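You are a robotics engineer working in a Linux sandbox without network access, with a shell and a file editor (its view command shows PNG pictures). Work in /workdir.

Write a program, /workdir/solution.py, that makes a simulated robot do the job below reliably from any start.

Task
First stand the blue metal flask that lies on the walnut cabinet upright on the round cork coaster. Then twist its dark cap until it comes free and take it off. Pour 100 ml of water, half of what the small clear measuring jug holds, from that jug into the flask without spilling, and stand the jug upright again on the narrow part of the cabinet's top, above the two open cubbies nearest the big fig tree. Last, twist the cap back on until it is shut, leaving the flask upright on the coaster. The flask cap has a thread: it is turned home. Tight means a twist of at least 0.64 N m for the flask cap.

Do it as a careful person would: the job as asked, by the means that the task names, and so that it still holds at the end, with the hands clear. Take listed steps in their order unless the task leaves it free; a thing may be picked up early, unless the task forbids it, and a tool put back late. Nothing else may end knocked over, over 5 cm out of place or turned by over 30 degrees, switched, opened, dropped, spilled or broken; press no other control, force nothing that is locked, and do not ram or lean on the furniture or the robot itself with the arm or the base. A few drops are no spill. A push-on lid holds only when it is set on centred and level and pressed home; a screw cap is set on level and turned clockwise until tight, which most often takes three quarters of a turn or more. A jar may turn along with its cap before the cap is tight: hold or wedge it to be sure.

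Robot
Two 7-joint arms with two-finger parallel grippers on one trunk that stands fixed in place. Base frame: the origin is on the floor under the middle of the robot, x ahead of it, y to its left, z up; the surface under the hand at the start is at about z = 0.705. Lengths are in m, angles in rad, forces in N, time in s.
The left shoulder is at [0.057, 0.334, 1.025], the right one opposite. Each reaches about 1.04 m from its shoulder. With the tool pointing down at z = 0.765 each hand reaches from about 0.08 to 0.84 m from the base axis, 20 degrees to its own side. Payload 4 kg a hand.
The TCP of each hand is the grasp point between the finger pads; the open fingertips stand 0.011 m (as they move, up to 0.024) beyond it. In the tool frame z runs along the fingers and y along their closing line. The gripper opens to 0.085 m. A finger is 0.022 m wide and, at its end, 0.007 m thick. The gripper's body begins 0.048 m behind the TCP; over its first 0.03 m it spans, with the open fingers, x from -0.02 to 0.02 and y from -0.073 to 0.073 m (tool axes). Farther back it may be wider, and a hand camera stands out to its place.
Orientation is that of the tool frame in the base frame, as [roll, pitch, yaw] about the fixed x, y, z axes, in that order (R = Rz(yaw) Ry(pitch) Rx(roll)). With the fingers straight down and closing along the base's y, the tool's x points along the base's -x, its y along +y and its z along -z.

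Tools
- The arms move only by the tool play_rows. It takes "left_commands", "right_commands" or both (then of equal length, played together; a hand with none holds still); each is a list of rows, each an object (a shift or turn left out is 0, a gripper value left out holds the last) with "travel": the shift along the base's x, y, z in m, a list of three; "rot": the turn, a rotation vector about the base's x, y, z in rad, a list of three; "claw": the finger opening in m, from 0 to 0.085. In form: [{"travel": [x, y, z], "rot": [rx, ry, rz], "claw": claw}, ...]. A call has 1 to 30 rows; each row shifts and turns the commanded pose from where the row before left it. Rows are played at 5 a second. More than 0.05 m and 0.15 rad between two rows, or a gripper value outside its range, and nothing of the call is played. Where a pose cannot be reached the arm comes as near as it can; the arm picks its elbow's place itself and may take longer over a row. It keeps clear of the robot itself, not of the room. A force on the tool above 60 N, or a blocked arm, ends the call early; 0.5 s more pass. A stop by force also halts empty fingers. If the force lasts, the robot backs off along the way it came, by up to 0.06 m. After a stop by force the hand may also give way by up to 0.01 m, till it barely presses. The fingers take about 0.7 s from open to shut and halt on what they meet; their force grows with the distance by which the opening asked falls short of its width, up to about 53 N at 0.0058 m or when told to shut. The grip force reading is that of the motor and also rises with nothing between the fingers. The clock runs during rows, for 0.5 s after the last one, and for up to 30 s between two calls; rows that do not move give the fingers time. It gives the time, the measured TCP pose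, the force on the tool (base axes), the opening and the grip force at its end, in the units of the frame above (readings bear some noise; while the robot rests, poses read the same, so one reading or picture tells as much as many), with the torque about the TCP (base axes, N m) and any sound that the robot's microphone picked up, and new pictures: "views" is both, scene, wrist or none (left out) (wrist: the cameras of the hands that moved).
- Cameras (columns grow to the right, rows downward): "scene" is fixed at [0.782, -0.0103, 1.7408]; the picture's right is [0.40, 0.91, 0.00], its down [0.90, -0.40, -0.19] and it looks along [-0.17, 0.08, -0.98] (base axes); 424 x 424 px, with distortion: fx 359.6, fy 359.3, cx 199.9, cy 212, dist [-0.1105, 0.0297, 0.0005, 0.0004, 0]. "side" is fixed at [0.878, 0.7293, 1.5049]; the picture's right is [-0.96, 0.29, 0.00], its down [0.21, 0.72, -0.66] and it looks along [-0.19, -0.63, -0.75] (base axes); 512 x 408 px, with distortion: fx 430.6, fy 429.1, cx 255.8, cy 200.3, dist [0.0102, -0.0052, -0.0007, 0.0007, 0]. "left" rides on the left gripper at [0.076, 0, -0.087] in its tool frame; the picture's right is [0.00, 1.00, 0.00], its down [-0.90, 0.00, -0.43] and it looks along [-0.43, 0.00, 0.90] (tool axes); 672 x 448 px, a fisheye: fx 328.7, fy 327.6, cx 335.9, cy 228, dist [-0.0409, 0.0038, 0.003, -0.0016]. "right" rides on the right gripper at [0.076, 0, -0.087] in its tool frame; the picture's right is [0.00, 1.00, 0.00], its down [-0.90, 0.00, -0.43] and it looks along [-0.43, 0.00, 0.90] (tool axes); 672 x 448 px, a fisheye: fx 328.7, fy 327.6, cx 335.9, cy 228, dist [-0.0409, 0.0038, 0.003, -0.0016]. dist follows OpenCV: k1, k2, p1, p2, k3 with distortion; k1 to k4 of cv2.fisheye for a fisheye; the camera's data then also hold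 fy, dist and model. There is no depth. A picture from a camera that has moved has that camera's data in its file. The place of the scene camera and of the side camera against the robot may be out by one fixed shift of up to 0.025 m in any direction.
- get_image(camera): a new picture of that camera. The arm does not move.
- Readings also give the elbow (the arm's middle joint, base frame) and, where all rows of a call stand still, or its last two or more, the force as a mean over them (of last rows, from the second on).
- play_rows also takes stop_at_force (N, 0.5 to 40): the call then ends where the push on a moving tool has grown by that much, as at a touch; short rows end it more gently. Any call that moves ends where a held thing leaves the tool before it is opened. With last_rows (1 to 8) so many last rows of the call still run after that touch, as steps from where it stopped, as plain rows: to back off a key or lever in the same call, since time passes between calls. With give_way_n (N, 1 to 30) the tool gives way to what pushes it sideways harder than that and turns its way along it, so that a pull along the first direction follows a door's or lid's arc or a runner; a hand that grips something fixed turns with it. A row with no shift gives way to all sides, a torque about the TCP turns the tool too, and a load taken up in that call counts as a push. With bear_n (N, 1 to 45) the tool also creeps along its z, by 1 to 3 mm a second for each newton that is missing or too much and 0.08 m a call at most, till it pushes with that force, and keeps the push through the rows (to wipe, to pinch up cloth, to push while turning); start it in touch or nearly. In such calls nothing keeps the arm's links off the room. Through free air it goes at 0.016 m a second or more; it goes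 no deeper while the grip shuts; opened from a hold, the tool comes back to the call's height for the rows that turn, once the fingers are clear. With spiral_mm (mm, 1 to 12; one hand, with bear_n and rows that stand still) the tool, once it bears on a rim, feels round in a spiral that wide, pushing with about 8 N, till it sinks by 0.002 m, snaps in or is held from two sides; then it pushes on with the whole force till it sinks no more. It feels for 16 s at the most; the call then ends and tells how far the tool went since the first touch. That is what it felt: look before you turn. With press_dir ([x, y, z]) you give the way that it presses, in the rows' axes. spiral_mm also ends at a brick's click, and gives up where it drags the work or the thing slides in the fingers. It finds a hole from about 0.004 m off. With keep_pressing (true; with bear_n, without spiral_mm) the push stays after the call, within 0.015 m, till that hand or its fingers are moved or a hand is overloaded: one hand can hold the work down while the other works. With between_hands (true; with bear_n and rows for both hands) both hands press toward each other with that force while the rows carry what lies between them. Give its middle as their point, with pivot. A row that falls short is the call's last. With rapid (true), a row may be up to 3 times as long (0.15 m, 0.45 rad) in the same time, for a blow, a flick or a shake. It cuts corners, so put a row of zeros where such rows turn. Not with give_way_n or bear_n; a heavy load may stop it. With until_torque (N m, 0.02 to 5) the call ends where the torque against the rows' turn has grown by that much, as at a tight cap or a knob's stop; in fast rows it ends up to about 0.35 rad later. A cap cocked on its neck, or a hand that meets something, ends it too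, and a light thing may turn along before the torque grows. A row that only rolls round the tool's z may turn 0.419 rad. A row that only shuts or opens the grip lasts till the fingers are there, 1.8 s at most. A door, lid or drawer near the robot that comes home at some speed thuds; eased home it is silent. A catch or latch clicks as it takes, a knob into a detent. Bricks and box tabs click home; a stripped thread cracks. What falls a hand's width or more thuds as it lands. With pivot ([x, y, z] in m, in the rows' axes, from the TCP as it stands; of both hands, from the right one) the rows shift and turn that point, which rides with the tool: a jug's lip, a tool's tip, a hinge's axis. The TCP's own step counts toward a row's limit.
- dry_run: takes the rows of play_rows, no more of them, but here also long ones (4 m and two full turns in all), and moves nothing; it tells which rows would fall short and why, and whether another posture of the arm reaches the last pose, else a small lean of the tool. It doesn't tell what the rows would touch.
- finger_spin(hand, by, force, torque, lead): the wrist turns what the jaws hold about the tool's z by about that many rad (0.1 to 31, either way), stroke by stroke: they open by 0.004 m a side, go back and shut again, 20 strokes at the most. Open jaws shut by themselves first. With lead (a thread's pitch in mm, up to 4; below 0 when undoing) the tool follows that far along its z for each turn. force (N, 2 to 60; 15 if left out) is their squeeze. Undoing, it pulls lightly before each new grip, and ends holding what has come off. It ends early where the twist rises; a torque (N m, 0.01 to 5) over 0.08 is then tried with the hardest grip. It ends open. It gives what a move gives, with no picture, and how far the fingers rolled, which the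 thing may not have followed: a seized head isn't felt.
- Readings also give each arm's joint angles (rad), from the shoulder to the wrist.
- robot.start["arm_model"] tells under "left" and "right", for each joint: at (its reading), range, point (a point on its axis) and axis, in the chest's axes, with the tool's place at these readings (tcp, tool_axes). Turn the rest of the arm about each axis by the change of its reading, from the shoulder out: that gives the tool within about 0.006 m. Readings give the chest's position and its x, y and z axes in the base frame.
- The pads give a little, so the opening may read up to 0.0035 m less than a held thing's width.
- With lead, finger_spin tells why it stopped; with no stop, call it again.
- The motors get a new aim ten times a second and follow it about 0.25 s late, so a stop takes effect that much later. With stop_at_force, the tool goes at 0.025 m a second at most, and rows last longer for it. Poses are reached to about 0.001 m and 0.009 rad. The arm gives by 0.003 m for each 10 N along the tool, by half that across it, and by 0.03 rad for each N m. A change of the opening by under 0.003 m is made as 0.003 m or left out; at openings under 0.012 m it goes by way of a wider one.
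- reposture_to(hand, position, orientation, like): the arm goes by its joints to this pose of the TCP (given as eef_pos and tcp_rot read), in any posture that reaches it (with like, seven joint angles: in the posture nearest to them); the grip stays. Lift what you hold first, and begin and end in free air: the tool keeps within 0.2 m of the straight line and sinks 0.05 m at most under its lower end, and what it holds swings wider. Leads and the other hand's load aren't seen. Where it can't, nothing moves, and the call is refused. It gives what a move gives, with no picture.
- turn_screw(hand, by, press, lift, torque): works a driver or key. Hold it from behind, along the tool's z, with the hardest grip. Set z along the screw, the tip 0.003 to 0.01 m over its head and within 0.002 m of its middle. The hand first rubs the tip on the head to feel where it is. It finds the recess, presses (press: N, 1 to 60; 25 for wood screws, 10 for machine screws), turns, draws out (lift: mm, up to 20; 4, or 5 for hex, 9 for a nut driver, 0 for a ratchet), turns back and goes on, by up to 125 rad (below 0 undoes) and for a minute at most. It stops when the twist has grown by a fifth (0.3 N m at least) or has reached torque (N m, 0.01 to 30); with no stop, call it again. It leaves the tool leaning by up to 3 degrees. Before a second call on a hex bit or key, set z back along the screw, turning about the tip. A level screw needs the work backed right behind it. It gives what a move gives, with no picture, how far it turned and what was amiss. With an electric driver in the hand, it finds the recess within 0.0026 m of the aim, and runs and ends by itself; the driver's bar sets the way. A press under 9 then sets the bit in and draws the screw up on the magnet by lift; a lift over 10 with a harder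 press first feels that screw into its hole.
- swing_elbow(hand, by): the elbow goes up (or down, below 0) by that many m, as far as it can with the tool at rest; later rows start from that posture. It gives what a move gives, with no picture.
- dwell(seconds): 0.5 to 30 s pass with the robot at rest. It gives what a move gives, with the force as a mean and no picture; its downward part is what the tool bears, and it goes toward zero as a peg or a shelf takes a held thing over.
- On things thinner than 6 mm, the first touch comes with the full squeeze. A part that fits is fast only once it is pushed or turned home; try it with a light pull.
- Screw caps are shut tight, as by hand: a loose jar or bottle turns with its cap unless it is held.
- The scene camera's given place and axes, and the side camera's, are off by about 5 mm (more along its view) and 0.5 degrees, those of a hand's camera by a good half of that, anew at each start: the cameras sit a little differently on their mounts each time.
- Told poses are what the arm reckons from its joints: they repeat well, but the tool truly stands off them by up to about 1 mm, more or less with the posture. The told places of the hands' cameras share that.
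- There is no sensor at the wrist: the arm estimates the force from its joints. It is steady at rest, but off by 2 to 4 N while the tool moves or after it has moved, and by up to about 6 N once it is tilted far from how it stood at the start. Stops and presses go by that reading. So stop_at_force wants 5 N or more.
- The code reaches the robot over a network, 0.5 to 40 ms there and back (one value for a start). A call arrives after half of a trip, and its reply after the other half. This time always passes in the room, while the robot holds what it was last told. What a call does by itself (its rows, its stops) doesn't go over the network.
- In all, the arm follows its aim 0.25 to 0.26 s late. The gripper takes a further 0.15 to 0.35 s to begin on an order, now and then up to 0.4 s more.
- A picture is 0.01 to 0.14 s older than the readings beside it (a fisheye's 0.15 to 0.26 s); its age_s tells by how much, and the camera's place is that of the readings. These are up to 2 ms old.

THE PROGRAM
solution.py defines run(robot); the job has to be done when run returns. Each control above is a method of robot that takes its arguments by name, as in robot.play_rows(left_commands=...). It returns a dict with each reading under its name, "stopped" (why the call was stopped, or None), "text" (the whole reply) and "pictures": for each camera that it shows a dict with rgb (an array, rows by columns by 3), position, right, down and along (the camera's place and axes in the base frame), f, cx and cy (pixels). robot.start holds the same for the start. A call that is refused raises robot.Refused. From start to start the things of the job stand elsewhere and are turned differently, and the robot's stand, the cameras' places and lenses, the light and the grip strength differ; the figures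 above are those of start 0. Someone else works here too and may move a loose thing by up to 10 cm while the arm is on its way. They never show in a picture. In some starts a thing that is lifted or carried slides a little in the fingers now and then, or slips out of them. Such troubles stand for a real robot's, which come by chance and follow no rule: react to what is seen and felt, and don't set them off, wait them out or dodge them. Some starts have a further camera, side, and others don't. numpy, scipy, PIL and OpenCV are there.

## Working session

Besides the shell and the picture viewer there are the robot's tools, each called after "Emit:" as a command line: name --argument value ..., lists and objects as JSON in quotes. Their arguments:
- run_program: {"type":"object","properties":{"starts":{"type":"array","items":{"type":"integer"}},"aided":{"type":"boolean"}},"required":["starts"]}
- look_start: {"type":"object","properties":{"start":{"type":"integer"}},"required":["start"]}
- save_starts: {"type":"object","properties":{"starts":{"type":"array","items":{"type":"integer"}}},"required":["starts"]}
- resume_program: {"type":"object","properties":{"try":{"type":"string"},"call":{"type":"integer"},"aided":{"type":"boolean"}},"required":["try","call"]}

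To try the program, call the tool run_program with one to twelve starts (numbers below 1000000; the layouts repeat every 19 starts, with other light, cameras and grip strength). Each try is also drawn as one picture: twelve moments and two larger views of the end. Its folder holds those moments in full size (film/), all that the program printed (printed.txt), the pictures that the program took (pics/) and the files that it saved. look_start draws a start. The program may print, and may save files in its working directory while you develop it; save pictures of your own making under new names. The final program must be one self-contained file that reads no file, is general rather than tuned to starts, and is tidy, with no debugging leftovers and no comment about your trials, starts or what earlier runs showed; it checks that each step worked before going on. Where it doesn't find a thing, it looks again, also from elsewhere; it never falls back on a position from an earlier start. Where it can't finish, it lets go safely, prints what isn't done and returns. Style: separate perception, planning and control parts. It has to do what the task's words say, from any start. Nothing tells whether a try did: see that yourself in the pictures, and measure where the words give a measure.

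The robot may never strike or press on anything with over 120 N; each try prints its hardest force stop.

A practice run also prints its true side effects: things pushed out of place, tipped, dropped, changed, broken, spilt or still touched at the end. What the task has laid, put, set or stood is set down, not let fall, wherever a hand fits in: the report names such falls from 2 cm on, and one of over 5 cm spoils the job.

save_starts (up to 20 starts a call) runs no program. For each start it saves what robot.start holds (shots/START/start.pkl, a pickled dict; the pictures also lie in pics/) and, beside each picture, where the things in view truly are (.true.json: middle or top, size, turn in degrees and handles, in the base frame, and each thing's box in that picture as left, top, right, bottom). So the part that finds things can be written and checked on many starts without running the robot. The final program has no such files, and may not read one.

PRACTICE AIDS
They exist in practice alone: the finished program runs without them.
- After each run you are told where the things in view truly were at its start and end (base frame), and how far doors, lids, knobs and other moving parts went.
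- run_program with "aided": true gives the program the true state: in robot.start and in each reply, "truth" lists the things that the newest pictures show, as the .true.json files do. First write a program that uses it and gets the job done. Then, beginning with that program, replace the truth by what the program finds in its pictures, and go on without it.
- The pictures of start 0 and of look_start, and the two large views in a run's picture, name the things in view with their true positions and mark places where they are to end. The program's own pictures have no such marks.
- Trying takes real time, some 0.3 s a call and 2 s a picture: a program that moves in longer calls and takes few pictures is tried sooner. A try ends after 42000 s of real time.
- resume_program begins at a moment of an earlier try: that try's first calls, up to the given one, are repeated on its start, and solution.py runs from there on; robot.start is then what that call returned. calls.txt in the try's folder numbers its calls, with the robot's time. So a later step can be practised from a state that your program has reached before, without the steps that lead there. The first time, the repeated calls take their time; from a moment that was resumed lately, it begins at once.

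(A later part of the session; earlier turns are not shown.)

```bash
cd /workdir && cat src/00_head.py src/10_geometry.py src/20_views.py
```

```text
"""Stand the flask on the coaster, open it, pour 100 ml from the jug into it, put the jug away, shut the flask.

Parts: measures and geometry, perception, planning, control, and the job itself.
"""
import copy
import itertools

import cv2
import numpy as np
from scipy import ndimage
from scipy.optimize import brentq, least_squares
from scipy.spatial.transform import Rotation

# ----------------------------------------------------------------------------------------------
# Measures of the things (m) and geometry
# ----------------------------------------------------------------------------------------------

HANDS = ("left", "right")
UP = np.array([0.0, 0.0, 1.0])
TOP_Z = 0.705
FULL_OPEN = 0.085

COASTER_R, COASTER_H = 0.050, 0.006
FLASK_R, FLASK_H = 0.033, 0.2215
SHOULDER_H, MOUTH_H, NECK_R, BORE_R = 0.1795, 0.2022, 0.0272, 0.0233
CAP_H = 0.041

# Jug frame: origin in the middle of its foot, x toward the spout, z up.
JUG_H, JUG_FLOOR, JUG_FOOT_R, JUG_RIM_R = 0.145, 0.0038, 0.0497, 0.0583
JUG_FLARE = (JUG_RIM_R - JUG_FOOT_R) / JUG_H
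JUG_LIP = np.array([0.072, 0.0, JUG_H])
HANDLE_X = -0.095

rad = np.radians

# The hand's camera in the tool frame.
CAMERA_AT, CAMERA_DIP = np.array([0.0763, 0.0, -0.0866]), rad(25.5)
CAMERA_ALONG = np.array([-np.sin(CAMERA_DIP), 0.0, np.cos(CAMERA_DIP)])
CAMERA_MOUNT = np.vstack([np.column_stack([(0, 1, 0), np.cross(CAMERA_ALONG, (0, 1, 0)), CAMERA_ALONG, CAMERA_AT]), (0, 0, 0, 1)])


def other(hand):
    return HANDS[1 - HANDS.index(hand)]


def unit(v):
    return np.asarray(v, float) / np.linalg.norm(v, axis=-1, keepdims=True)


def level(yaw):
    """Horizontal unit vector with this bearing."""
    return np.array([np.cos(yaw), np.sin(yaw), 0.0])


def bearing(v):
    return float(np.arctan2(v[1], v[0]))


def wrap(angle):
    return (angle + np.pi) % (2 * np.pi) - np.pi


def turn(x=0.0, y=0.0, z=0.0):
    return Rotation.from_rotvec([x, y, z]).as_matrix()


def pose(p=(0.0, 0.0, 0.0), R=np.eye(3)):
    T = np.eye(4)
    T[:3, :3], T[:3, 3] = R, p
    return T


def inverse(T):
    return pose(-T[:3, :3].T @ T[:3, 3], T[:3, :3].T)


def apply(T, points):
    """Points (n, 3) or one point under one pose or a stack of poses."""
    points = np.asarray(points, float)
    moved = points @ np.swapaxes(T[..., :3, :3], -1, -2)
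    return moved + (T[..., :3, 3] if points.ndim == 1 else T[..., None, :3, 3])


def shifted(T, shift):
    return pose(T[:3, 3] + shift, T[:3, :3])


def backed(T, distance):
    """A tool pose drawn back along its fingers."""
    return shifted(T, -distance * T[:3, 2])


def facing(yaw, pitch, roll=0.0):
    """Tool axes with the fingers at this bearing and dip; without roll the camera is on top."""
    return turn(z=yaw) @ turn(y=pitch) @ np.array([[0.0, 0, 1], [0, -1, 0], [1, 0, 0]]) @ turn(z=roll)


def rotation_between(A, B):
    return Rotation.from_matrix(B[:3, :3] @ A[:3, :3].T).as_rotvec()


def gap(A, B):
    """Distance and angle between two poses."""
    return np.linalg.norm(B[:3, 3] - A[:3, 3]), np.linalg.norm(rotation_between(A, B))


def between(A, B, fractions):
    fractions = np.asarray(fractions, float)[:, None]
    out = np.tile(np.eye(4), (len(fractions), 1, 1))
    out[:, :3, :3] = Rotation.from_rotvec(fractions * rotation_between(A, B)).as_matrix() @ A[:3, :3]
    out[:, :3, 3] = A[:3, 3] + fractions * (B[:3, 3] - A[:3, 3])
    return out


def densify(keys, step, swing):
    """Poses through the keys, the first included, no further apart than step and swing."""
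    out = [keys[0][None]]
    for A, B in zip(keys, keys[1:]):
        distance, angle = gap(A, B)
        n = max(1, int(np.ceil(max(distance / step, angle / swing))))
        out.append(between(A, B, np.arange(1, n + 1) / n))
    return np.concatenate(out)


def sweep(A, B, long_way=False):
    """Keys from A to B on which the fingers swing the short way while the tool rolls about them."""
    axis = np.cross(A[:3, 2], B[:3, 2])
    swing = axis / max(np.linalg.norm(axis), 1e-9) * np.arctan2(np.linalg.norm(axis), A[:3, 2] @ B[:3, 2])
    roll = bearing((turn(*swing) @ A[:3, :3]).T @ B[:3, 0])
    roll -= long_way * np.copysign(2 * np.pi, roll)
    return [pose(A[:3, 3] + f * (B[:3, 3] - A[:3, 3]), turn(*f * swing) @ A[:3, :3] @ turn(z=f * roll))
            for f in np.linspace(0, 1, 7)]


def standing(foot, yaw=0.0):
    return pose(foot, turn(z=yaw))


def at_height(T, z):
    return shifted(T, (z - T[2, 3]) * UP)


def lean(T):
    return float(np.arccos(np.clip(T[2, 2], -1, 1)))


def ring(radius, z, angles):
    angles = np.asarray(angles, float)
    return np.stack([radius * np.cos(angles), radius * np.sin(angles), z + 0 * angles], -1)


def around(n):
    return np.arange(n) * 2 * np.pi / n


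def jug_radius(z):
    return JUG_FOOT_R + JUG_FLARE * z


def inner_radius(z):
    return jug_radius(z) - 0.0019


class Cabinet:
    """The L-shaped top: origin in the middle of its narrow part, back toward the wall, left along the wall."""

    HALF_DEPTH, HALF_LENGTH, WING_DEPTH, WING_USED = 0.188, 0.331, 0.79, 0.30

    def __init__(self, origin, back, clutter=()):
        self.origin, self.back, self.left = origin, back, np.cross(UP, back)
        far_corner = self.point(-0.03, -self.HALF_LENGTH - self.WING_USED - 0.25)
        self.clutter = np.array([(*far_corner[:2], 0.23, TOP_Z + 0.5), (0.0, 0.0, 0.15, 2.0), *clutter])

    @property
    def frame(self):
        return standing(self.origin, bearing(self.back))

    def point(self, back, left):
        return self.origin + np.multiply.outer(back, self.back) + np.multiply.outer(left, self.left)

    def margin(self, points, narrow_only=False):
        """How far points lie inside the outline of the top's part that is in use."""
        u, v = (points - self.origin) @ self.back, (points - self.origin) @ self.left
        end = self.HALF_LENGTH + (0 if narrow_only else self.WING_USED)
        strip = np.minimum(self.HALF_DEPTH - np.abs(u), np.minimum(self.HALF_LENGTH - v, v + end))
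        if narrow_only:
            return strip
        wing = np.min([self.HALF_DEPTH - u, u - self.HALF_DEPTH + self.WING_DEPTH, -self.HALF_LENGTH - v, v + end], 0)
        return np.maximum(strip, wing)

    def spots(self, margin, narrow_only=False, step=0.05):
        grid = self.point(*np.meshgrid(np.arange(-0.6, 0.2, step), np.arange(-0.7, 0.35, step))).reshape(-1, 3)
        return grid[self.margin(grid, narrow_only) >= margin]


class World:
    """Where the things are. A thing that is in a hand, or left out of a plan, is None."""

    def __init__(self, cabinet):
        self.cabinet = cabinet
        self.coaster = self.flask = self.cap = self.jug = None
        self.capped = True

    def but(self, **changes):
        changed = copy.copy(self)
        changed.__dict__.update(changes)
        return changed
# ----------------------------------------------------------------------------------------------
# Perception: pictures, and fitting the outline of a known shape to them
# ----------------------------------------------------------------------------------------------

class View:
    """A picture, the pose of its camera, and balls that may hide things from it."""

    def __init__(self, picture, place, blocks=np.zeros((0, 4))):
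        self.place, self.blocks = place, blocks[np.linalg.norm(blocks[:, :3] - place[:3, 3], axis=1) > blocks[:, 3] + 0.01]
        self.focal, self.centre = np.array([picture["f"], picture["fy"]]), np.array([picture["cx"], picture["cy"]])
        self.dist, self.fisheye = picture["dist"], picture["model"] == "fisheye"
        self.rgb = cv2.GaussianBlur(np.asarray(picture["rgb"], np.float32), (0, 0), 0.8)

    def project(self, points):
        x, y, z = np.moveaxis((points - self.place[:3, 3]) @ self.place[:3, :3], -1, 0)
        k = self.dist
        if self.fisheye:
            r = np.hypot(x, y) + 1e-12
            angle = np.minimum(np.arctan2(r, z), 1.5)
            scale = angle * np.polyval([*k[::-1], 1], angle ** 2) / r
            u, v = x * scale, y * scale
        else:
            a, b = np.clip([x, y] / np.maximum(z, 1e-6), -1.2, 1.2)
            r2 = a * a + b * b
            scale = np.polyval([k[4], k[1], k[0], 1], r2) + 2 * (k[2] * b + k[3] * a)
            u, v = a * scale + k[3] * r2, b * scale + k[2] * r2
        return np.stack([u, v], -1) * self.focal + self.centre

    def colours(self, pixels):
        flat = np.asarray(pixels, np.float32).reshape(-1, 2)
        rows = np.resize(flat, (len(flat) // 512 + 1, 512, 2))
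        found = cv2.remap(self.rgb, rows, None, cv2.INTER_LINEAR, borderMode=cv2.BORDER_REPLICATE)
        return found.reshape(-1, 3)[:len(flat)].reshape(*pixels.shape[:-1], 3)

    def shows(self, points):
        """Whether points lie within the picture with nothing before them."""
        pixels = self.project(points)
        shown = ((pixels > 3) & (pixels < np.array(self.rgb.shape[1::-1]) - 4)).all(-1)
        if self.fisheye:
            shown &= np.linalg.norm(pixels - self.centre, axis=-1) < 1.02 * self.focal[0]
        rays, centres = points - self.place[:3, 3], self.blocks[:, :3] - self.place[:3, 3]
        along = unit(rays) @ centres.T
        before = (along > 0) & (along < np.linalg.norm(rays, axis=-1)[..., None])
        return shown & ~(before & ((centres ** 2).sum(1) - along ** 2 < self.blocks[:, 3] ** 2)).any(-1)


class Edge:
    """Points of an edge with its direction and its outer side there, and the change of colour that marks it."""

    def __init__(self, cue, points, along, out, visible=True):
        self.cue, self.visible = cue, visible
        self.points, self.along, self.out = np.broadcast_arrays(points, along, out)


class Outline:
    """The edges of a shape as one view shows them, for a stack of poses."""

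    def __init__(self, view, shape, poses):
        self.view, turned = view, np.swapaxes(poses[:, :3, :3], 1, 2)
        edges = list(shape((turned @ (view.place[:3, 3] - poses[:, :3, 3])[..., None])[..., 0]))
        counts = [edge.points.shape[-2] for edge in edges]
        self.cues = [(edge.cue, slice(end - n, end)) for edge, n, end in zip(edges, counts, np.cumsum(counts))]
        points, along, out = (np.concatenate([getattr(edge, name) @ turned for edge in edges], 1)
                              for name in ("points", "along", "out"))
        points += poses[:, None, :3, 3]
        self.pixels = view.project(points)
        along, out = (view.project(points + 1e-3 * unit(d)) - self.pixels for d in (along, out))
        normals = unit(along[..., ::-1] * [1, -1] + 1e-9)
        self.normals = np.where((normals * out).sum(-1, keepdims=True) < 0, -normals, normals)
        visible = [np.broadcast_to(edge.visible, (len(poses), n)) for edge, n in zip(edges, counts)]
        self.shown = view.shows(points) & np.concatenate(visible, 1)

    def responses(self, offsets, width, poses=slice(None)):
        """How much the picture looks like each point's edge, at these offsets (px) across it."""
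        inside, outside = (self.view.colours(self.pixels[poses, :, None] + self.normals[poses, :, None] * (offsets + d)[:, None])
                           for d in (-width, width))
        return np.concatenate([cue(inside[:, part], outside[:, part]) for cue, part in self.cues], 1)


class Fit:
    """Seeks the parameters under which a shape's edges lie on those of the pictures.

    model maps a stack of parameters to the shape and its poses; spreads tell how far each may be off.
    """

    WIDTH, STEP = 1.5, 0.5

    def __init__(self, views, model, spreads, searches=(1.0, 0.3)):
        self.views, self.model, self.spreads = views, model, np.array(spreads, float)
        self.x, self.random = np.zeros(len(spreads)), np.random.default_rng(0)
        for scale in searches:
            self.search(scale)
        for _ in range(3):
            self.polish()
        self.values = self.x * self.spreads
        self.pose = model(self.values[None])[1][0]

    def measure(self, scale):
        """Offsets across the edges, the responses there, and how the parameters move each point across its edge."""
        shape, poses = self.model((self.x + np.vstack([0 * self.x, 0.02 * np.eye(len(self.x))])) * self.spreads)
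        outlines = [Outline(view, shape, poses) for view in self.views]
        slopes = np.concatenate([(((o.pixels[1:] - o.pixels[0]) * o.normals[0]).sum(-1).T / 0.02)[o.shown[0]] for o in outlines])
        reach = int(np.clip(2.5 * scale * np.linalg.norm(slopes, axis=1).max(initial=0), 3, 90))
        offsets = np.arange(-reach, reach + self.STEP, self.STEP)
        responses = [o.responses(offsets, self.WIDTH, slice(1))[0, o.shown[0]] for o in outlines]
        return offsets, np.concatenate(responses), slopes

    def search(self, scale):
        """Tries many changes of the parameters on ever sharper responses, and keeps the best."""
        offsets, responses, slopes = self.measure(scale)
        seeds, rows = np.zeros((1, len(self.x))), np.arange(len(slopes))
        if not len(rows):
            return
        for spread in scale * np.array([1, 0.4, 0.16, 0.06]):
            blur = 0.25 * spread * np.median(np.linalg.norm(slopes, axis=1)) / self.STEP
            wide = ndimage.maximum_filter1d(np.tanh(responses), int(2 * blur) | 1, axis=1)
            wide = ndimage.gaussian_filter1d(wide, max(blur, 1.0), axis=1, mode="constant")
            tries = np.vstack([seeds, np.resize(seeds, (1500, len(self.x))) + spread * self.random.normal(size=(1500, len(self.x)))])
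            columns = np.clip(np.rint((tries @ slopes.T - offsets[0]) / self.STEP).astype(int), 0, len(offsets) - 1)
            scores = wide[rows, columns].mean(1) - 0.004 * ((self.x + tries) ** 2).sum(1)
            seeds = tries[np.argsort(-scores)[:25]]
        self.x = self.x + seeds[0]

    def polish(self):
        """Least squares on the edges found close by; also rates the fit."""
        offsets, responses, slopes = self.measure(0.0)
        step = np.zeros(len(self.x))
        for _ in range(4):
            near = responses * np.exp(-0.5 * ((offsets - (slopes @ step)[:, None]) / 2.0) ** 2)
            strength = near.max(1, initial=0)
            peak = np.maximum(responses - 0.6 * strength[:, None], 0) * (np.abs(offsets - offsets[near.argmax(1), None]) < 1.6)
            found = peak @ offsets / (peak.sum(1) + 1e-9)
            support = np.tanh(strength) / (1 + ((found - slopes @ step) / 1.2) ** 4)
            weights = support ** 2 / 1.5 ** 2
            normal = slopes.T @ (weights[:, None] * slopes) + np.eye(len(step))
            step = np.linalg.solve(normal, slopes.T @ (weights * found) - self.x)
        self.x = self.x + step
        self.count, self.score = len(support), support.sum() / (len(support) + 10)
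        self.errors = np.sqrt(np.diag(np.linalg.inv(normal))) * self.spreads


def nudged(T, values, centre=None):
    """A stack of poses: T shifted and turned by each row of six values, along and about the axes of centre."""
    centre = T if centre is None else centre
    moves = np.tile(np.eye(4), (len(values), 1, 1))
    moves[:, :3, 3], moves[:, :3, :3] = values[:, :3], Rotation.from_rotvec(values[:, 3:6]).as_matrix()
    return centre @ moves @ inverse(centre) @ T


def rise(inside, outside):
    """Step of each colour across an edge, against the brightness about it."""
    return (inside - outside) / (ndimage.uniform_filter1d((inside + outside).mean(-1, keepdims=True), 25, axis=-2) / 2 + 10)


def contrast(inside, outside):
    return np.linalg.norm(rise(inside, outside), axis=-1) / 0.4
```

```bash
cd /workdir && cat src/22_shapes.py src/25_eyes.py
```

```text
# ----------------------------------------------------------------------------------------------
# Perception: colours, and the edges that each thing shows to eyes (n, 3) in its own frame
# ----------------------------------------------------------------------------------------------

def shares(rgb):
    """Each colour's share of the brightness: red, green, blue."""
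    return np.moveaxis((rgb + 3) / (rgb.sum(-1, keepdims=True) + 9), -1, 0)


def is_blue(rgb):
    red, green, blue = shares(rgb)
    return (blue - red > 0.10) & (blue > green)


def is_warm(rgb):
    red, green, blue = shares(rgb)
    return (red - blue > 0.025) & (red > green - 0.01)


def is_cork(rgb):
    red, _, blue = shares(rgb)
    return is_warm(rgb) & (red - blue > 0.08)


def is_dark(rgb):
    return ~is_cork(rgb) & (rgb.max(-1) < 80)


def is_pale(rgb):
    return np.ptp(shares(rgb), axis=0) < 0.10


def bluer(inside, outside):
    return contrast(inside, outside) * np.clip(0.2 + (shares(inside)[2] - shares(outside)[2]) / 0.05, 0, 1)


def warmer(inside, outside):
    (r0, _, b0), (r1, _, b1) = shares(inside), shares(outside)
    return contrast(inside, outside) * np.clip((r0 - b0 - r1 + b1) / 0.05, 0, 1)


def brighter(inside, outside):
    return np.maximum(rise(inside, outside).mean(-1), 0) / 0.3


def darker(inside, outside):
    return np.maximum(-rise(inside, outside).min(-1), 0) / 0.3


def cork(inside, outside):
    return np.maximum(rise(inside, outside)[..., 0], 0) / 0.4 * is_warm(inside)


def hazier(inside, outside):
    """Clear plastic and water lift the weakest colour of what lies behind them."""
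    weakest = (rgb.min(-1, keepdims=True) for rgb in (inside, outside))
    return np.maximum(rise(*weakest)[..., 0], 0) / 0.12


def clearer(inside, outside):
    return hazier(outside, inside)


def fractions(n):
    return (np.arange(n) + 0.5) / n


def straight(cue, corners, spacing, across):
    """Edges from corner to corner; their outer side lies to the right when seen against across."""
    corners = np.array(corners, float)
    for a, b in zip(corners, corners[1:]):
        n = max(3, int(np.linalg.norm(b - a) / spacing))
        yield Edge(cue, a + np.outer(fractions(n), b - a), b - a, np.cross(b - a, across))


class Cone:
    """An upright round body as seen from eyes: its two flanks, and the near and far arcs of its cross sections."""

    def __init__(self, eyes, foot_radius, flare=0.0):
        self.radius, self.flare = foot_radius, flare
        self.toward, self.away, self.height = np.arctan2(eyes[:, 1:2], eyes[:, :1]), np.hypot(eyes[:, :1], eyes[:, 1:2]), eyes[:, 2:]
        self.grazing = (foot_radius + flare * self.height) / self.away

    def flanks(self, cue, low, high, n):
        z = low + (high - low) * fractions(n)
        for side in (1, -1):
            out = ring(1, 0, self.toward + side * np.arccos(np.clip(self.grazing, -1, 1)) + 0 * z)
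            yield Edge(cue, (self.radius + self.flare * z)[:, None] * out + z[:, None] * UP, UP + self.flare * out, out,
                       np.abs(self.grazing) < 0.95)

    def arc(self, cue, z, n, far=False, end=0, radius=None, visible=True):
        """With end = 1 or -1 the arc bounds the body above or below; else its outer side is away from the axis."""
        angles = self.toward + around(n)
        out = ring(1, 0, angles)
        return Edge(cue, ring(radius or self.radius + self.flare * z, z, angles), np.cross(UP, out),
                    end * UP + 0.05 * out if end else out, visible & ((np.cos(around(n)) < self.grazing) == far))


# One half of the open gripper as its camera sees it, in mm in the tool frame.
FINGER_LINES = [[(10.9, 0.6, -50.2), (11.2, 7.8, -48.5), (11.2, 14.9, -48.5)],
                [(17.0, 21.1, -58.3), (16.4, 30.1, -47.7)], [(-10.8, 42.6, -23.4), (-10.4, 42.6, 10.9)],
                [(-11.2, 42.7, 10.9), (6.0, 42.1, 10.8)], [(10.1, 42.6, 9.5), (10.1, 49.7, 10.2)],
                [(7.2, 56.0, 0.3), (7.2, 56.1, -21.7)], [(7.0, 62.9, -31.2), (7.4, 68.6, -32.9)],
                [(11.9, 74.2, -40.5), (11.8, 71.6, -61.3)], [(11.5, 43.8, 7.6), (11.6, 43.8, -24.4)]]


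def finger_edges(eyes):
    for line, side in itertools.product(FINGER_LINES, (1, -1)):
        yield from straight(contrast, np.array(line) * [1e-3, side * 1e-3, 1e-3], 0.002, (side, 0, 0))


def cabinet_edges(eyes):
    """In the frame whose x points to the wall and whose y runs left along it."""
    d, l = Cabinet.HALF_DEPTH, Cabinet.HALF_LENGTH
    for edge in straight(warmer, [(d, -l - 0.2, 0), (d, l, 0), (-d, l, 0), (-d, -l, 0), (-d - 0.3, -l, 0)], 0.012, UP):
        edge.visible = (eyes - edge.points[0]) @ unit(edge.out[0])[:, None] < 0.15 * eyes[:, 2:]
        yield edge


def coaster_edges(eyes):
    """The origin is the middle of its upper face."""
    cone = Cone(eyes, COASTER_R - 0.0003)
    yield cone.arc(cork, 0.0, 48, far=True)
    yield cone.arc(cork, -0.0014, 48)


def cap_edges(eyes, base=0.0):
    cone, top = Cone(eyes, FLASK_R - 0.0006), base + CAP_H - 0.0003
    above = cone.height > top
    yield from cone.flanks(bluer, base + 0.003, top - 0.003, 6)
    yield cone.arc(darker, top, 48, far=True, end=1, visible=above)
    yield cone.arc(darker, top - 0.0023, 48, visible=above)
    yield cone.arc(contrast, top, 24, end=1, visible=~above)
    if not base:
        yield cone.arc(bluer, 0.0, 32, end=-1)


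def flask_edges(eyes, capped):
    cone = Cone(eyes, FLASK_R - 0.0003)
    yield from cone.flanks(bluer, 0.012, SHOULDER_H - 0.003, 24)
    yield cone.arc(bluer, 0.0093, 32, end=-1, visible=cone.height > 0)
    yield cone.arc(darker, 0.0093, 32, end=-1, visible=cone.height <= 0)
    if capped:
        yield from cap_edges(eyes, FLASK_H - CAP_H)
    else:
        above = cone.height > MOUTH_H + 0.03
        yield cone.arc(bluer, SHOULDER_H, 36, end=1)
        yield cone.arc(brighter, MOUTH_H, 28, far=True, end=1, radius=NECK_R, visible=above)
        for far in (False, True):
            yield cone.arc(darker, MOUTH_H, 28, far, radius=BORE_R, visible=above)


def rim_edge():
    """The jug's rim: a circle drawn out to a rounded spout."""
    radius, spout, angles = JUG_RIM_R + 0.002, 0.012, np.linspace(0, 2 * np.pi, 721)
    middle = JUG_LIP[0] + 0.001 - spout
    hull = np.where(middle * np.cos(angles)[:, None] + spout > radius,
                    ring(spout, JUG_H, angles) + [middle, 0, 0], ring(radius, JUG_H, angles))
    lengths = np.cumsum([0, *np.linalg.norm(np.diff(hull, axis=0), axis=1)])
    *points, outward = (np.interp(fractions(64) * lengths[-1], lengths, column) for column in (*hull.T, angles))
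    return Edge(hazier, np.stack(points, -1), ring(1, 0, outward + np.pi / 2), ring(1, 0, outward))


def handle_edges(eyes):
    """The two sides of the jug's handle, a bent bar of oval section."""
    bend = np.linspace(0.2, np.pi / 2, 5)
    path = np.concatenate([np.linspace((-0.064, 0, 0.134), (-0.076, 0, 0.134), 3),
                           np.stack([-0.0785 - 0.0175 * np.sin(bend), 0 * bend, 0.1165 + 0.0175 * np.cos(bend)], 1),
                           np.linspace((-0.096, 0, 0.108), (-0.0934, 0, 0.036), 12)])
    along = unit(np.gradient(path, axis=0))
    half_axes = np.stack([0.004 * np.cross(along, [0, 1, 0]), 0 * along + [0, 0.0112, 0]])
    out = unit(np.cross(along, eyes[:, None] - path))
    offset = np.einsum("enk,knj->enj", unit(np.einsum("enj,knj->enk", out, half_axes)), half_axes)
    return [Edge(hazier, path + side * offset, along, side * out) for side in (1, -1)]


def jug_edges(eyes, water, up):
    """water: the height of its surface on the jug's axis; up: the vertical in the jug's frame."""
    wall = Cone(eyes, JUG_FOOT_R, JUG_FLARE)
    yield rim_edge()
    yield from handle_edges(eyes)
    yield from wall.flanks(hazier, 0.01, JUG_H - 0.025, 14)
    yield wall.arc(hazier, JUG_FLOOR, 40, end=-1, radius=inner_radius(JUG_FLOOR), visible=wall.height > 0)
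    in_sight = (up[:, 2:] > 0.95) & (wall.height > 0.06)
    for far, cue, visible in ((True, hazier, in_sight), (False, clearer, in_sight & (wall.height < 0.03 + 1.2 * wall.away))):
        edge = wall.arc(cue, water[:, None], 44, far, radius=inner_radius(water.mean()), visible=visible)
        edge.points = edge.points - (edge.points[..., :2] @ (up[:, :2] / np.maximum(up[:, 2:], 0.9))[..., None]) * UP
        yield edge
# ----------------------------------------------------------------------------------------------
# Perception: finding and following the things
# ----------------------------------------------------------------------------------------------

FIXED = 1e-6


def lying(middle, yaw):
    """A flask on its side with its cap toward this bearing."""
    axis = level(yaw)
    return pose(middle - FLASK_H / 2 * axis, np.column_stack([-UP, np.cross(UP, axis), axis]))


def resting(foot, world):
    """An upright flask here, on the coaster or beside it."""
    raised = world.coaster is not None and np.linalg.norm((foot - world.coaster)[:2]) < COASTER_R
    return at_height(pose(foot), TOP_Z + raised * COASTER_H)


def settled(thing, place, world):
    """A measured pose, brought to rest on the top."""
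    if lean(place) > rad(45):
        return lying(at_height(place @ pose(FLASK_H / 2 * UP), TOP_Z + FLASK_R)[:3, 3], bearing(place[:3, 2]))
    if thing == "flask":
        return resting(apply(place, 0.1 * UP), world)
    return at_height(standing(place[:3, 3], (thing == "jug") * bearing(place[:3, 0])), TOP_Z + (thing == "coaster") * COASTER_H)


def rough_cabinet(view):
    """The pose of the top whose outline best matches the wood-coloured part of the view."""
    step, half = 0.01, 110
    middle = view.place[:3, 3] + view.place[:3, 2] * (TOP_Z - view.place[2, 3]) / view.place[2, 2]
    points = middle + step * np.stack(np.meshgrid(np.arange(-half, half + 1), np.arange(-half, half + 1), 0), -1)[:, :, 0]
    wood = (view.shows(points) * (2 * is_warm(view.colours(view.project(points))) - 1)).astype(np.float32)
    back, left = np.meshgrid(np.arange(-0.45, 0.27, step), np.arange(-0.54, 0.41, step))
    flat = Cabinet(np.zeros(3), level(0))
    inside = flat.margin(flat.point(back, left))
    template = (np.sign(inside) * (np.abs(inside) < 0.08)).astype(np.float32)
    matches = []
    for yaw in range(0, 360, 3):
        turned = cv2.warpAffine(wood, cv2.getRotationMatrix2D((half, half), yaw, 1), wood.shape)
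        _, score, _, (column, row) = cv2.minMaxLoc(cv2.matchTemplate(turned, template, cv2.TM_CCORR))
        shift = ((column - half) * step - back[0, 0], (row - half) * step - left[0, 0], 0)
        matches.append((score, standing(middle, rad(yaw)) @ pose(shift)))
    return max(matches, key=lambda match: match[0])[1]


class Eyes:
    """Calibrates the cameras, and finds the cabinet and the things in their pictures."""

    STEP, ENOUGH = 0.01, 0.33

    def __init__(self, robot, arms):
        self.robot, self.arms, self.water = robot, arms, 0.03
        self.pictures = dict(robot.start["pictures"])
        scene = self.pictures["scene"]
        self.scene = pose(scene["position"], Rotation.from_matrix(np.array([scene[k] for k in ("right", "down", "along")]).T).as_matrix())
        self.mounts = {hand: self.aligned(View(self.pictures[hand], CAMERA_MOUNT), finger_edges, np.eye(4), (0.002, 0.002, 0.0035), 0.004)
                       for hand in HANDS}

    @staticmethod
    def aligned(view, shape, place, shifts, turns):
        """The camera's true pose, from a shape whose place is known."""
        fit = Fit([view], lambda values: (shape, nudged(place, values, view.place)), (*shifts, turns, turns, turns))
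        return place @ inverse(fit.pose) @ view.place if fit.score > 0.3 else view.place

    def forget(self):
        """An arm has moved: the pictures are out of date."""
        self.pictures = {}

    def views(self, cameras, world=None, thing=None):
        if not self.pictures:
            self.arms[HANDS[0]].wait(0.5)
        for camera in cameras:
            if camera not in self.pictures:
                self.pictures[camera] = self.robot.get_image(camera=camera)["pictures"][camera]
        blocks = [arm_bodies(arm.chain, arm.q, arm.opening, arm.load if arm.grip and arm.grip.thing not in (thing, "jug") else None)
                  for arm in self.arms.values()]
        blocks += [moved_balls(getattr(world, name), SHAPES[name]) for name in ("flask", "cap")
                   if world and name != thing and getattr(world, name) is not None]
        places = {"scene": self.scene, **{hand: arm.pose @ self.mounts[hand] for hand, arm in self.arms.items()}}
        return [View(self.pictures[camera], places[camera], np.concatenate(blocks)) for camera in cameras]

    def cabinet(self):
        """Finds the top, and with it corrects the place of the scene camera."""
        scene, *hands = self.views(["scene", *HANDS])
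        place = rough_cabinet(scene)
        fit = Fit([scene], lambda values: (cabinet_edges, nudged(place, values)), (0.015, 0.015, 0.015, FIXED, FIXED, 0.03))
        if fit.score < self.ENOUGH:
            return None
        place = at_height(fit.pose, TOP_Z)
        place = Fit(hands, lambda values: (cabinet_edges, nudged(place, values)), (0.015, 0.015, FIXED, FIXED, FIXED, 0.012)).pose
        self.scene = self.aligned(scene, cabinet_edges, place, (0.015, 0.015, 0.015), 0.006)
        return Cabinet(place[:3, 3], place[:3, 0])

    @staticmethod
    def shape(thing, world, water, poses):
        return {"coaster": coaster_edges, "cap": cap_edges, "flask": lambda eyes: flask_edges(eyes, world.capped),
                "jug": lambda eyes: jug_edges(eyes, water, poses[:, 2, :3])}[thing]

    def fit(self, thing, world, views, place, spreads, centre=None):
        """The thing's pose near this place; for the jug, a seventh value moves the water in it."""
        def model(values):
            poses = nudged(place, values, centre)
            return self.shape(thing, world, self.water + values[:, 6], poses), poses
        return Fit(views, model, (*spreads, 0.007 if thing == "jug" else FIXED))

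    def fit_on_top(self, thing, world, views, place):
        middle = apply(place, (0, 0, FLASK_H / 2)) if lean(place) > rad(45) else place[:3, 3]
        yaw = 0.15 if thing == "jug" or lean(place) > rad(45) else FIXED
        return self.fit(thing, world, views, place, (0.007, 0.007, 0.0008, 0.002, 0.002, yaw), pose(middle))

    def hypotheses(self, thing, world, views):
        """Places on the top at which the pictures show the thing's colour."""
        spots = world.cabinet.spots(0.0, step=self.STEP)

        def coloured(test, *points):
            votes = [np.where(view.shows(p), 2 * test(view.colours(view.project(p))) - 1, 0) for view in views for p in points]
            return np.sum(votes, 0) > 0.5 * np.sum(np.abs(votes), 0)
        if thing != "flask":
            test, height = {"coaster": (is_cork, COASTER_H), "cap": (is_dark, CAP_H), "jug": (is_pale, self.water)}[thing]
            probes = (spots + offset for offset in ring(0.02, height, around(5)))
            return [pose(spot + (thing == "coaster") * COASTER_H * UP) for spot in spots[coloured(test, *probes)]]
        places = [resting(spot, world) for spot in spots[coloured(is_blue, *(spots + z * UP for z in (0.08, 0.11, 0.14, 0.16)))]]
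        middles = spots + FLASK_R * UP
        middles = middles[coloured(is_blue, middles)]
        for yaw in around(36):
            probes = (middles + offset * level(yaw) for offset in (-0.08, -0.05, 0.03, 0.06, 0.09))
            places += [lying(middle, yaw) for middle in middles[coloured(is_blue, *probes)]]
        return places

    def candidates(self, thing, world, views):
        """The few places at which the pictures look most like the thing."""
        places = np.array(self.hypotheses(thing, world, views))
        if not len(places):
            return []
        total, count = np.zeros((2, len(places)))
        for view, part in itertools.product(views, np.array_split(np.arange(len(places)), len(places) // 200 + 1)):
            outline = Outline(view, self.shape(thing, world, np.full(len(part), self.water), places[part]), places[part])
            width = 0.7 * self.STEP * view.focal[0] / np.median(np.linalg.norm(places[part, :3, 3] - view.place[:3, 3], axis=1))
            total[part] += (np.tanh(outline.responses(np.zeros(1), width)[..., 0]) * outline.shown).sum(1)
            count[part] += outline.shown.sum(1)
        chosen = []
        for place in places[np.argsort(-total / (count + 20))]:
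            if len(chosen) < 4 and all(max(np.divide(gap(place, other), (0.025, 0.4))) > 1 for other in chosen):
                chosen.append(place)
        return chosen

    def locate(self, thing, world, cameras):
        """Where a thing stands or lies on the top, or None if these cameras do not show it well enough."""
        views, known = self.views(cameras, world, thing), getattr(world, thing)
        places = self.candidates(thing, world, views)
        if known is not None:
            places.append(pose(known) if thing == "coaster" else known)
        fit = max((self.fit_on_top(thing, world, views, place) for place in places), key=lambda fit: fit.score, default=None)
        if fit and thing == "jug":
            turned = [self.fit_on_top(thing, world, views, standing(fit.pose[:3, 3], yaw)) for yaw in around(18)]
            fit = max([fit, *turned], key=lambda fit: fit.score)
        self.last = fit
        if fit is None or fit.score < self.ENOUGH:
            return None
        fit = self.fit_on_top(thing, world, views, settled(thing, fit.pose, world))
        found = settled(thing, fit.pose, world)
        return found[:3, 3] if thing == "coaster" else found

    def track(self, thing, world, arm, cameras):
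        """The pose of a held thing, which may have slid along the finger pads, or None."""
        views = self.views(cameras, world, thing)
        fits = [self.fit(thing, world, views, nudged(arm.held, np.array([[0, 0, 0, 0, swing, 0]]), arm.pose)[0],
                         (0.008, 0.001, 0.008, 0.02, 0.1, 0.02), arm.pose) for swing in (0.0, -0.2, 0.2)]
        self.last = fit = max(fits, key=lambda fit: fit.score)
        return fit.pose if fit.score > self.ENOUGH else None
```

```bash
cd /workdir && cat src/30_plan.py
```

```text
# ----------------------------------------------------------------------------------------------
# Planning: kinematics, clearance and the choice of postures
# ----------------------------------------------------------------------------------------------

class Chain:
    """Kinematics of one arm, on stacks of postures."""

    SWIVELS = rad([0, -25, 25, -50, 50, -75, 75])

    def __init__(self, start, hand):
        model = start["arm_model"][hand]
        axes, origin = np.array(start["chest axes"], float).T, np.array(start["chest position"], float)
        self.at = np.array(model["at"])
        self.low, self.high = np.array(model["range"]).T
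        self.points = np.array(model["point"]) @ axes.T + origin
        self.axes = unit(np.array(model["axis"]) @ axes.T)
        tool_axes = Rotation.from_matrix(axes @ np.array(model["tool_axes"]).T).as_matrix()
        self.tool = pose(axes @ np.array(model["tcp"]) + origin, tool_axes)
        self.cross = np.array([np.cross(np.eye(3), a) for a in self.axes])
        tool, points, straight = (x[0] for x in self.forward(np.zeros((1, 7))))
        self.straight_tool, self.signs = tool[:3, :3], np.sign(straight[::2, 2])
        self.shoulder = np.array([*points[0, :2], points[1, 2]])
        self.inward = -np.sign(self.shoulder[1])
        self.upper, self.fore, self.wrist = np.diff([*points[1::2, 2], tool[2, 3]])

    def forward(self, q):
        """Tool poses, and a point on and the direction of each joint's axis."""
        angles, n = q - self.at, len(q)
        R, t = np.tile(np.eye(3), (n, 1, 1)), np.zeros((n, 3))
        points, axes = np.empty((n, 7, 3)), np.empty((n, 7, 3))
        for i, K in enumerate(self.cross):
            points[:, i], axes[:, i] = R @ self.points[i] + t, R @ self.axes[i]
            a = angles[:, i, None, None]
            R = R @ (np.eye(3) + np.sin(a) * K + (1 - np.cos(a)) * (K @ K))
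            t = points[:, i] - R @ self.points[i]
        T = np.tile(np.eye(4), (n, 1, 1))
        T[:, :3, :3], T[:, :3, 3] = R, t
        return T @ self.tool, points, axes

    def solve(self, q, goals, rounds=3):
        """Least joint motion toward the goals, as the robot makes it; also the miss and the joints' places."""
        for k in range(rounds + 1):
            T, points, axes = self.forward(q)
            E = goals[..., :3, :3] @ np.swapaxes(T[:, :3, :3], 1, 2)
            spin = 0.5 * np.stack([E[:, 2, 1] - E[:, 1, 2], E[:, 0, 2] - E[:, 2, 0], E[:, 1, 0] - E[:, 0, 1]], 1)
            error = np.concatenate([goals[..., :3, 3] - T[:, :3, 3], 0.3 * spin], 1)
            if k == rounds:
                return q, np.linalg.norm(error, axis=1) + (np.trace(E, axis1=1, axis2=2) < 1), points
            Jt = np.concatenate([np.cross(axes, T[:, None, :3, 3] - points), 0.3 * axes], 2)
            step = (Jt @ np.linalg.solve(np.swapaxes(Jt, 1, 2) @ Jt + 2e-5 * np.eye(6), error[..., None]))[..., 0]
            step *= np.minimum(1, 0.4 / np.maximum(np.abs(step).max(1, keepdims=True), 1e-9))
            q = np.clip(q + step, self.low, self.high)

    def stretch(self, T):
        """Distance from the shoulder to the wrist."""
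        return np.linalg.norm(T[..., :3, 3] - self.wrist * T[..., :3, 2] - self.shoulder, axis=-1)

    def postures(self, T):
        """Postures that reach a pose: several places of the elbow, with either set of the wrist."""
        line = T[:3, 3] - self.wrist * T[:3, 2] - self.shoulder
        span = np.clip(np.linalg.norm(line), 0.15, self.upper + self.fore - 1e-3)
        line = unit(line)
        side = unit(np.cross(UP, line))
        along = (self.upper ** 2 - self.fore ** 2 + span ** 2) / (2 * span)
        found = []
        for swivel in self.SWIVELS:
            out = np.cos(swivel) * np.cross(line, side) + np.sin(swivel) * side
            elbow = along * line + np.sqrt(self.upper ** 2 - along ** 2) * out
            a1, q2 = bearing(elbow), np.arccos(elbow[2] / self.upper)
            R = turn(z=a1) @ turn(y=q2)
            fore = R.T @ unit(span * line - elbow)
            a3, q4 = bearing(fore), np.arccos(np.clip(fore[2], -1, 1))
            M = (R @ turn(z=a3) @ turn(y=q4)).T @ T[:3, :3] @ self.straight_tool.T
            for flip in (1, -1):
                a5, a7 = bearing(flip * M[:2, 2]), np.arctan2(flip * M[2, 1], -flip * M[2, 0])
                q1, q3, q5, q7 = self.signs * [a1, a3, a5, a7]
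                found.append([q1, q2, q3, q4, q5, flip * np.arccos(np.clip(M[2, 2], -1, 1)), q7])
        q, miss, _ = self.solve(np.clip(found, self.low, self.high), T, 5)
        return q[miss < 1e-3]

    def crossing(self, joints):
        """How far the elbow stands out toward the other arm."""
        side = unit(np.cross(UP, joints[:, 5] - self.shoulder))
        return self.inward * ((joints[:, 3] - self.shoulder) * side).sum(1) - 0.05

    def slack(self, q):
        """Angle left to the nearest joint stop."""
        return np.minimum(q - self.low, self.high - q).min(-1)


def balls(centres, radius):
    centres = np.atleast_2d(np.asarray(centres, float))
    return np.column_stack([centres, np.broadcast_to(radius, len(centres))])


def moved_balls(T, shape):
    return balls(apply(T, shape[:, :3]), shape[:, 3])


def hand_shape(opening):
    """Balls that cover the hand, in the tool frame."""
    y, out = opening / 2, 0.013 * (1 - (opening / FULL_OPEN) ** 2)
    paired = [(0, y + 0.004, out + 0.003, 0.012), (0, y + 0.010, out - 0.025, 0.016),
              (0, 0.7 * y + 0.027, -0.050, 0.019), (0, 0.3 * y + 0.035, -0.085, 0.019), (0.050, 0.024, -0.153, 0.029)]
    single = [(0, 0, -0.075, 0.026), (0, 0, -0.125, 0.040), (0, 0, -0.165, 0.040), (0, 0, -0.21, 0.040),
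              (0, 0, -0.26, 0.042), (0.079, 0, -0.100, 0.023), (-0.042, 0, -0.105, 0.025)]
    return np.array(single + [(x, s * y, z, r) for x, y, z, r in paired for s in (1, -1)])


def arm_balls(joints):
    """Centres and radii of balls along the upper arm and the forearm."""
    shoulder, elbow, wrist = (joints[..., i, None, :] for i in (1, 3, 5))
    f, g = np.linspace(0.2, 1, 6)[:, None], np.linspace(0.2, 1, 5)[:, None]
    centres = np.concatenate([shoulder + f * (elbow - shoulder), elbow + g * (wrist - elbow)], -2)
    return centres, np.array([0.055] * 5 + [0.068] + [0.05] * 4 + [0.06])


def arm_bodies(chain, postures, opening, load=None):
    """Balls that cover a whole arm with its hand and load, in one posture or in several."""
    tools, joints, _ = chain.forward(np.atleast_2d(postures))
    riding = hand_shape(opening) if load is None else np.concatenate([hand_shape(opening), load])
    return np.concatenate([part for T, j in zip(tools, joints) for part in (balls(*arm_balls(j)), moved_balls(T, riding))])


SHAPES = {
    "flask": balls([(0, 0, z) for z in np.linspace(0.02, FLASK_H - 0.02, 7)], 0.039),
    "cap": balls(np.concatenate([ring(0.02, z, around(6)) for z in (0.012, CAP_H - 0.012)]), 0.016),
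    "jug": balls(np.concatenate([ring(jug_radius(z) - 0.010, z, around(12)) for z in np.linspace(0.011, 0.137, 6)]
                                + [[(HANDLE_X, 0, z) for z in (0.04, 0.065, 0.09, 0.115)]]
                                + [[(-0.078, 0, 0.127), (0.060, 0, 0.136)]]), 0.012),
}


def posts_of(world):
    """What stands or lies on the top, as upright posts: x, y, radius and the height of the upper end."""
    posts = list(world.cabinet.clutter)
    if world.flask is not None and lean(world.flask) > rad(45):
        posts += [(*apply(world.flask, (0, 0, z))[:2], 0.036, TOP_Z + 2 * FLASK_R) for z in np.linspace(0.02, 0.2, 7)]
    elif world.flask is not None:
        x, y, z = world.flask[:3, 3]
        posts += [(x, y, FLASK_R, z + (FLASK_H if world.capped else SHOULDER_H)), (x, y, NECK_R, z + MOUTH_H)]
    if world.cap is not None:
        posts += [(*world.cap[:2, 3], FLASK_R, TOP_Z + CAP_H)]
    if world.jug is not None:
        parts = [(0.0, JUG_RIM_R, JUG_H), (0.045, 0.027, JUG_H), (-0.07, 0.013, 0.137), (-0.089, 0.014, 0.137)]
        posts += [(*apply(world.jug, (x, 0, 0))[:2], r, TOP_Z + h) for x, r, h in parts]
    return np.array(posts)


class Room:
    """What a moving arm has to stay clear of: the wall, the top, the things on it and the other arm."""

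    def __init__(self, world, bodies=None):
        self.cabinet, self.posts, self.bodies = world.cabinet, posts_of(world), bodies
        self.wall = world.cabinet.HALF_DEPTH

    def clearance(self, centres, radii, above_top=True):
        """Least gap of each set of balls (..., n, 3)."""
        free = self.wall - (centres - self.cabinet.origin) @ self.cabinet.back
        if above_top:
            free = np.minimum(free, centres[..., 2] - TOP_Z + 0.008)
        x, y, radius, top = self.posts.T
        out, over = np.hypot(centres[..., :1] - x, centres[..., 1:2] - y) - radius, centres[..., 2:] - top
        free = np.minimum(free, np.where((out > 0) & (over > 0), np.hypot(out, over), np.maximum(out, over)).min(-1))
        if self.bodies is not None:
            c = self.bodies[:, :3]
            squares = (centres ** 2).sum(-1)[..., None] - 2 * centres @ c.T + (c ** 2).sum(-1)
            free = np.minimum(free, (np.sqrt(np.maximum(squares, 0)) - self.bodies[:, 3]).min(-1))
        return (free - radii).min(-1)

    def arm_clearance(self, joints):
        return self.clearance(*arm_balls(joints)) - 0.015


class Leg:
    """A stretch of tool poses, with the balls that ride on the tool and the room they move in.

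    The hand and the load may have rooms of their own, which leave out what they are meant to come close to.
    An escape may begin closer to things than a route otherwise may, as long as it comes no closer.
    """

    def __init__(self, keys, room, opening, load=None, hand_room=None, load_room=None, aloft=True, escape=False):
        self.keys, self.opening, self.load, self.aloft, self.escape = list(keys), opening, load, aloft, escape
        self.room, self.hand_room, self.load_room = room, hand_room or room, load_room or room

    def reversed(self):
        back = copy.copy(self)
        back.keys = self.keys[::-1]
        return back

    def tool_clearance(self, poses):
        parts = [(hand_shape(self.opening), self.hand_room, True), (self.load, self.load_room, self.aloft)]
        gaps = [room.clearance(apply(poses, shape[:, :3]), shape[:, 3], aloft) for shape, room, aloft in parts
                if shape is not None]
        return min(g.min() + self.escape * np.clip(0.013 - g[0], 0, 0.015) for g in gaps)


class Route:
    """Legs that one arm goes through without a change of posture, and how well it can."""

    MIN_GAP, GOOD_GAP, MIN_SLACK, GOOD_SLACK = 0.010, 0.04, 0.08, 0.3

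    def __init__(self, legs, cost=0.0, least_bend=0.0, **details):
        self.legs, self.cost, self.least_bend = legs, cost, least_bend
        self.__dict__.update(details)
        self.postures = self.score = self.away = None

    @property
    def start(self):
        return self.legs[0].keys[0]

    def after(self, leg, **details):
        self.legs = [leg, *self.legs]
        self.__dict__.update(details)
        return self

    def reversed(self):
        back = copy.copy(self)
        back.legs, back.postures = [leg.reversed() for leg in self.legs[::-1]], self.postures[::-1]
        return back

    def rate(self, chain, starts=None, near=None):
        """Picks the best first posture, out of the given ones or of all; False if none gets through."""
        spare = chain.upper + chain.fore - max(chain.stretch(np.array(leg.keys)).max() for leg in self.legs)
        if spare < 0.003:
            return False
        tool_gap, paths = self.GOOD_GAP, []
        for leg in self.legs:
            paths.append(densify(leg.keys, 0.035, 0.16))
            tool_gap = min(tool_gap, leg.tool_clearance(paths[-1]))
            if tool_gap < self.MIN_GAP:
                return False
        q = chain.postures(self.start) if starts is None else np.atleast_2d(starts)
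        if not len(q):
            return False
        trace, gaps, fits = [q], [self.legs[0].room.arm_clearance(chain.forward(q)[1])], np.ones(len(q), bool)
        crossing = np.zeros(len(q))
        for leg, path in zip(self.legs, paths):
            for T in path:
                q, miss, joints = chain.solve(q, T)
                fits &= (miss < 1.5e-3) & (np.abs(q - trace[-1]).max(1) < 0.6)
                if not fits.any():
                    return False
                crossing = np.maximum(crossing, chain.crossing(joints))
                trace.append(q)
                gaps.append(leg.room.arm_clearance(joints))
        trace, gaps = np.array(trace), np.array(gaps)
        slacks, jumps, bend = chain.slack(trace), np.abs(np.diff(trace, axis=0)).max(2), np.abs(trace[..., 5]).min(0)
        begun = starts is not None
        fits &= gaps.min(0) > np.minimum(self.MIN_GAP, gaps[0] - 0.003 if begun else 1)
        fits &= slacks.min(0) > np.minimum(self.MIN_SLACK, slacks[0] - 0.01 if begun else 1)
        fits &= bend >= self.least_bend
        if not fits.any():
            return False
        score = ((tool_gap + np.minimum(gaps.min(0), self.GOOD_GAP)) / self.GOOD_GAP + min(spare / 0.03, 1)
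                 + np.minimum(slacks.min(0) / self.GOOD_SLACK, 1) - np.maximum(0.4 - bend, 0) - 3 * crossing
                 - 0.05 * (jumps + 5 * np.maximum(jumps - 0.3, 0)).sum(0))
        away = np.zeros(len(q)) if near is None else 0.08 * np.abs(trace[0] - near).sum(1)
        k = np.argmax(np.where(fits, score - away, -np.inf))
        self.postures, self.score, self.away = trace[:, k], score[k] - self.cost, away[k]
        return True


def best_routes(chain, routes, starts=None, near=None, enough=6):
    """The first few routes that can be gone, best first; the routes come in order of preference."""
    good = list(itertools.islice((r for r in routes if r.rate(chain, starts, near)), enough))
    return sorted(good, key=lambda route: route.away - route.score)
```

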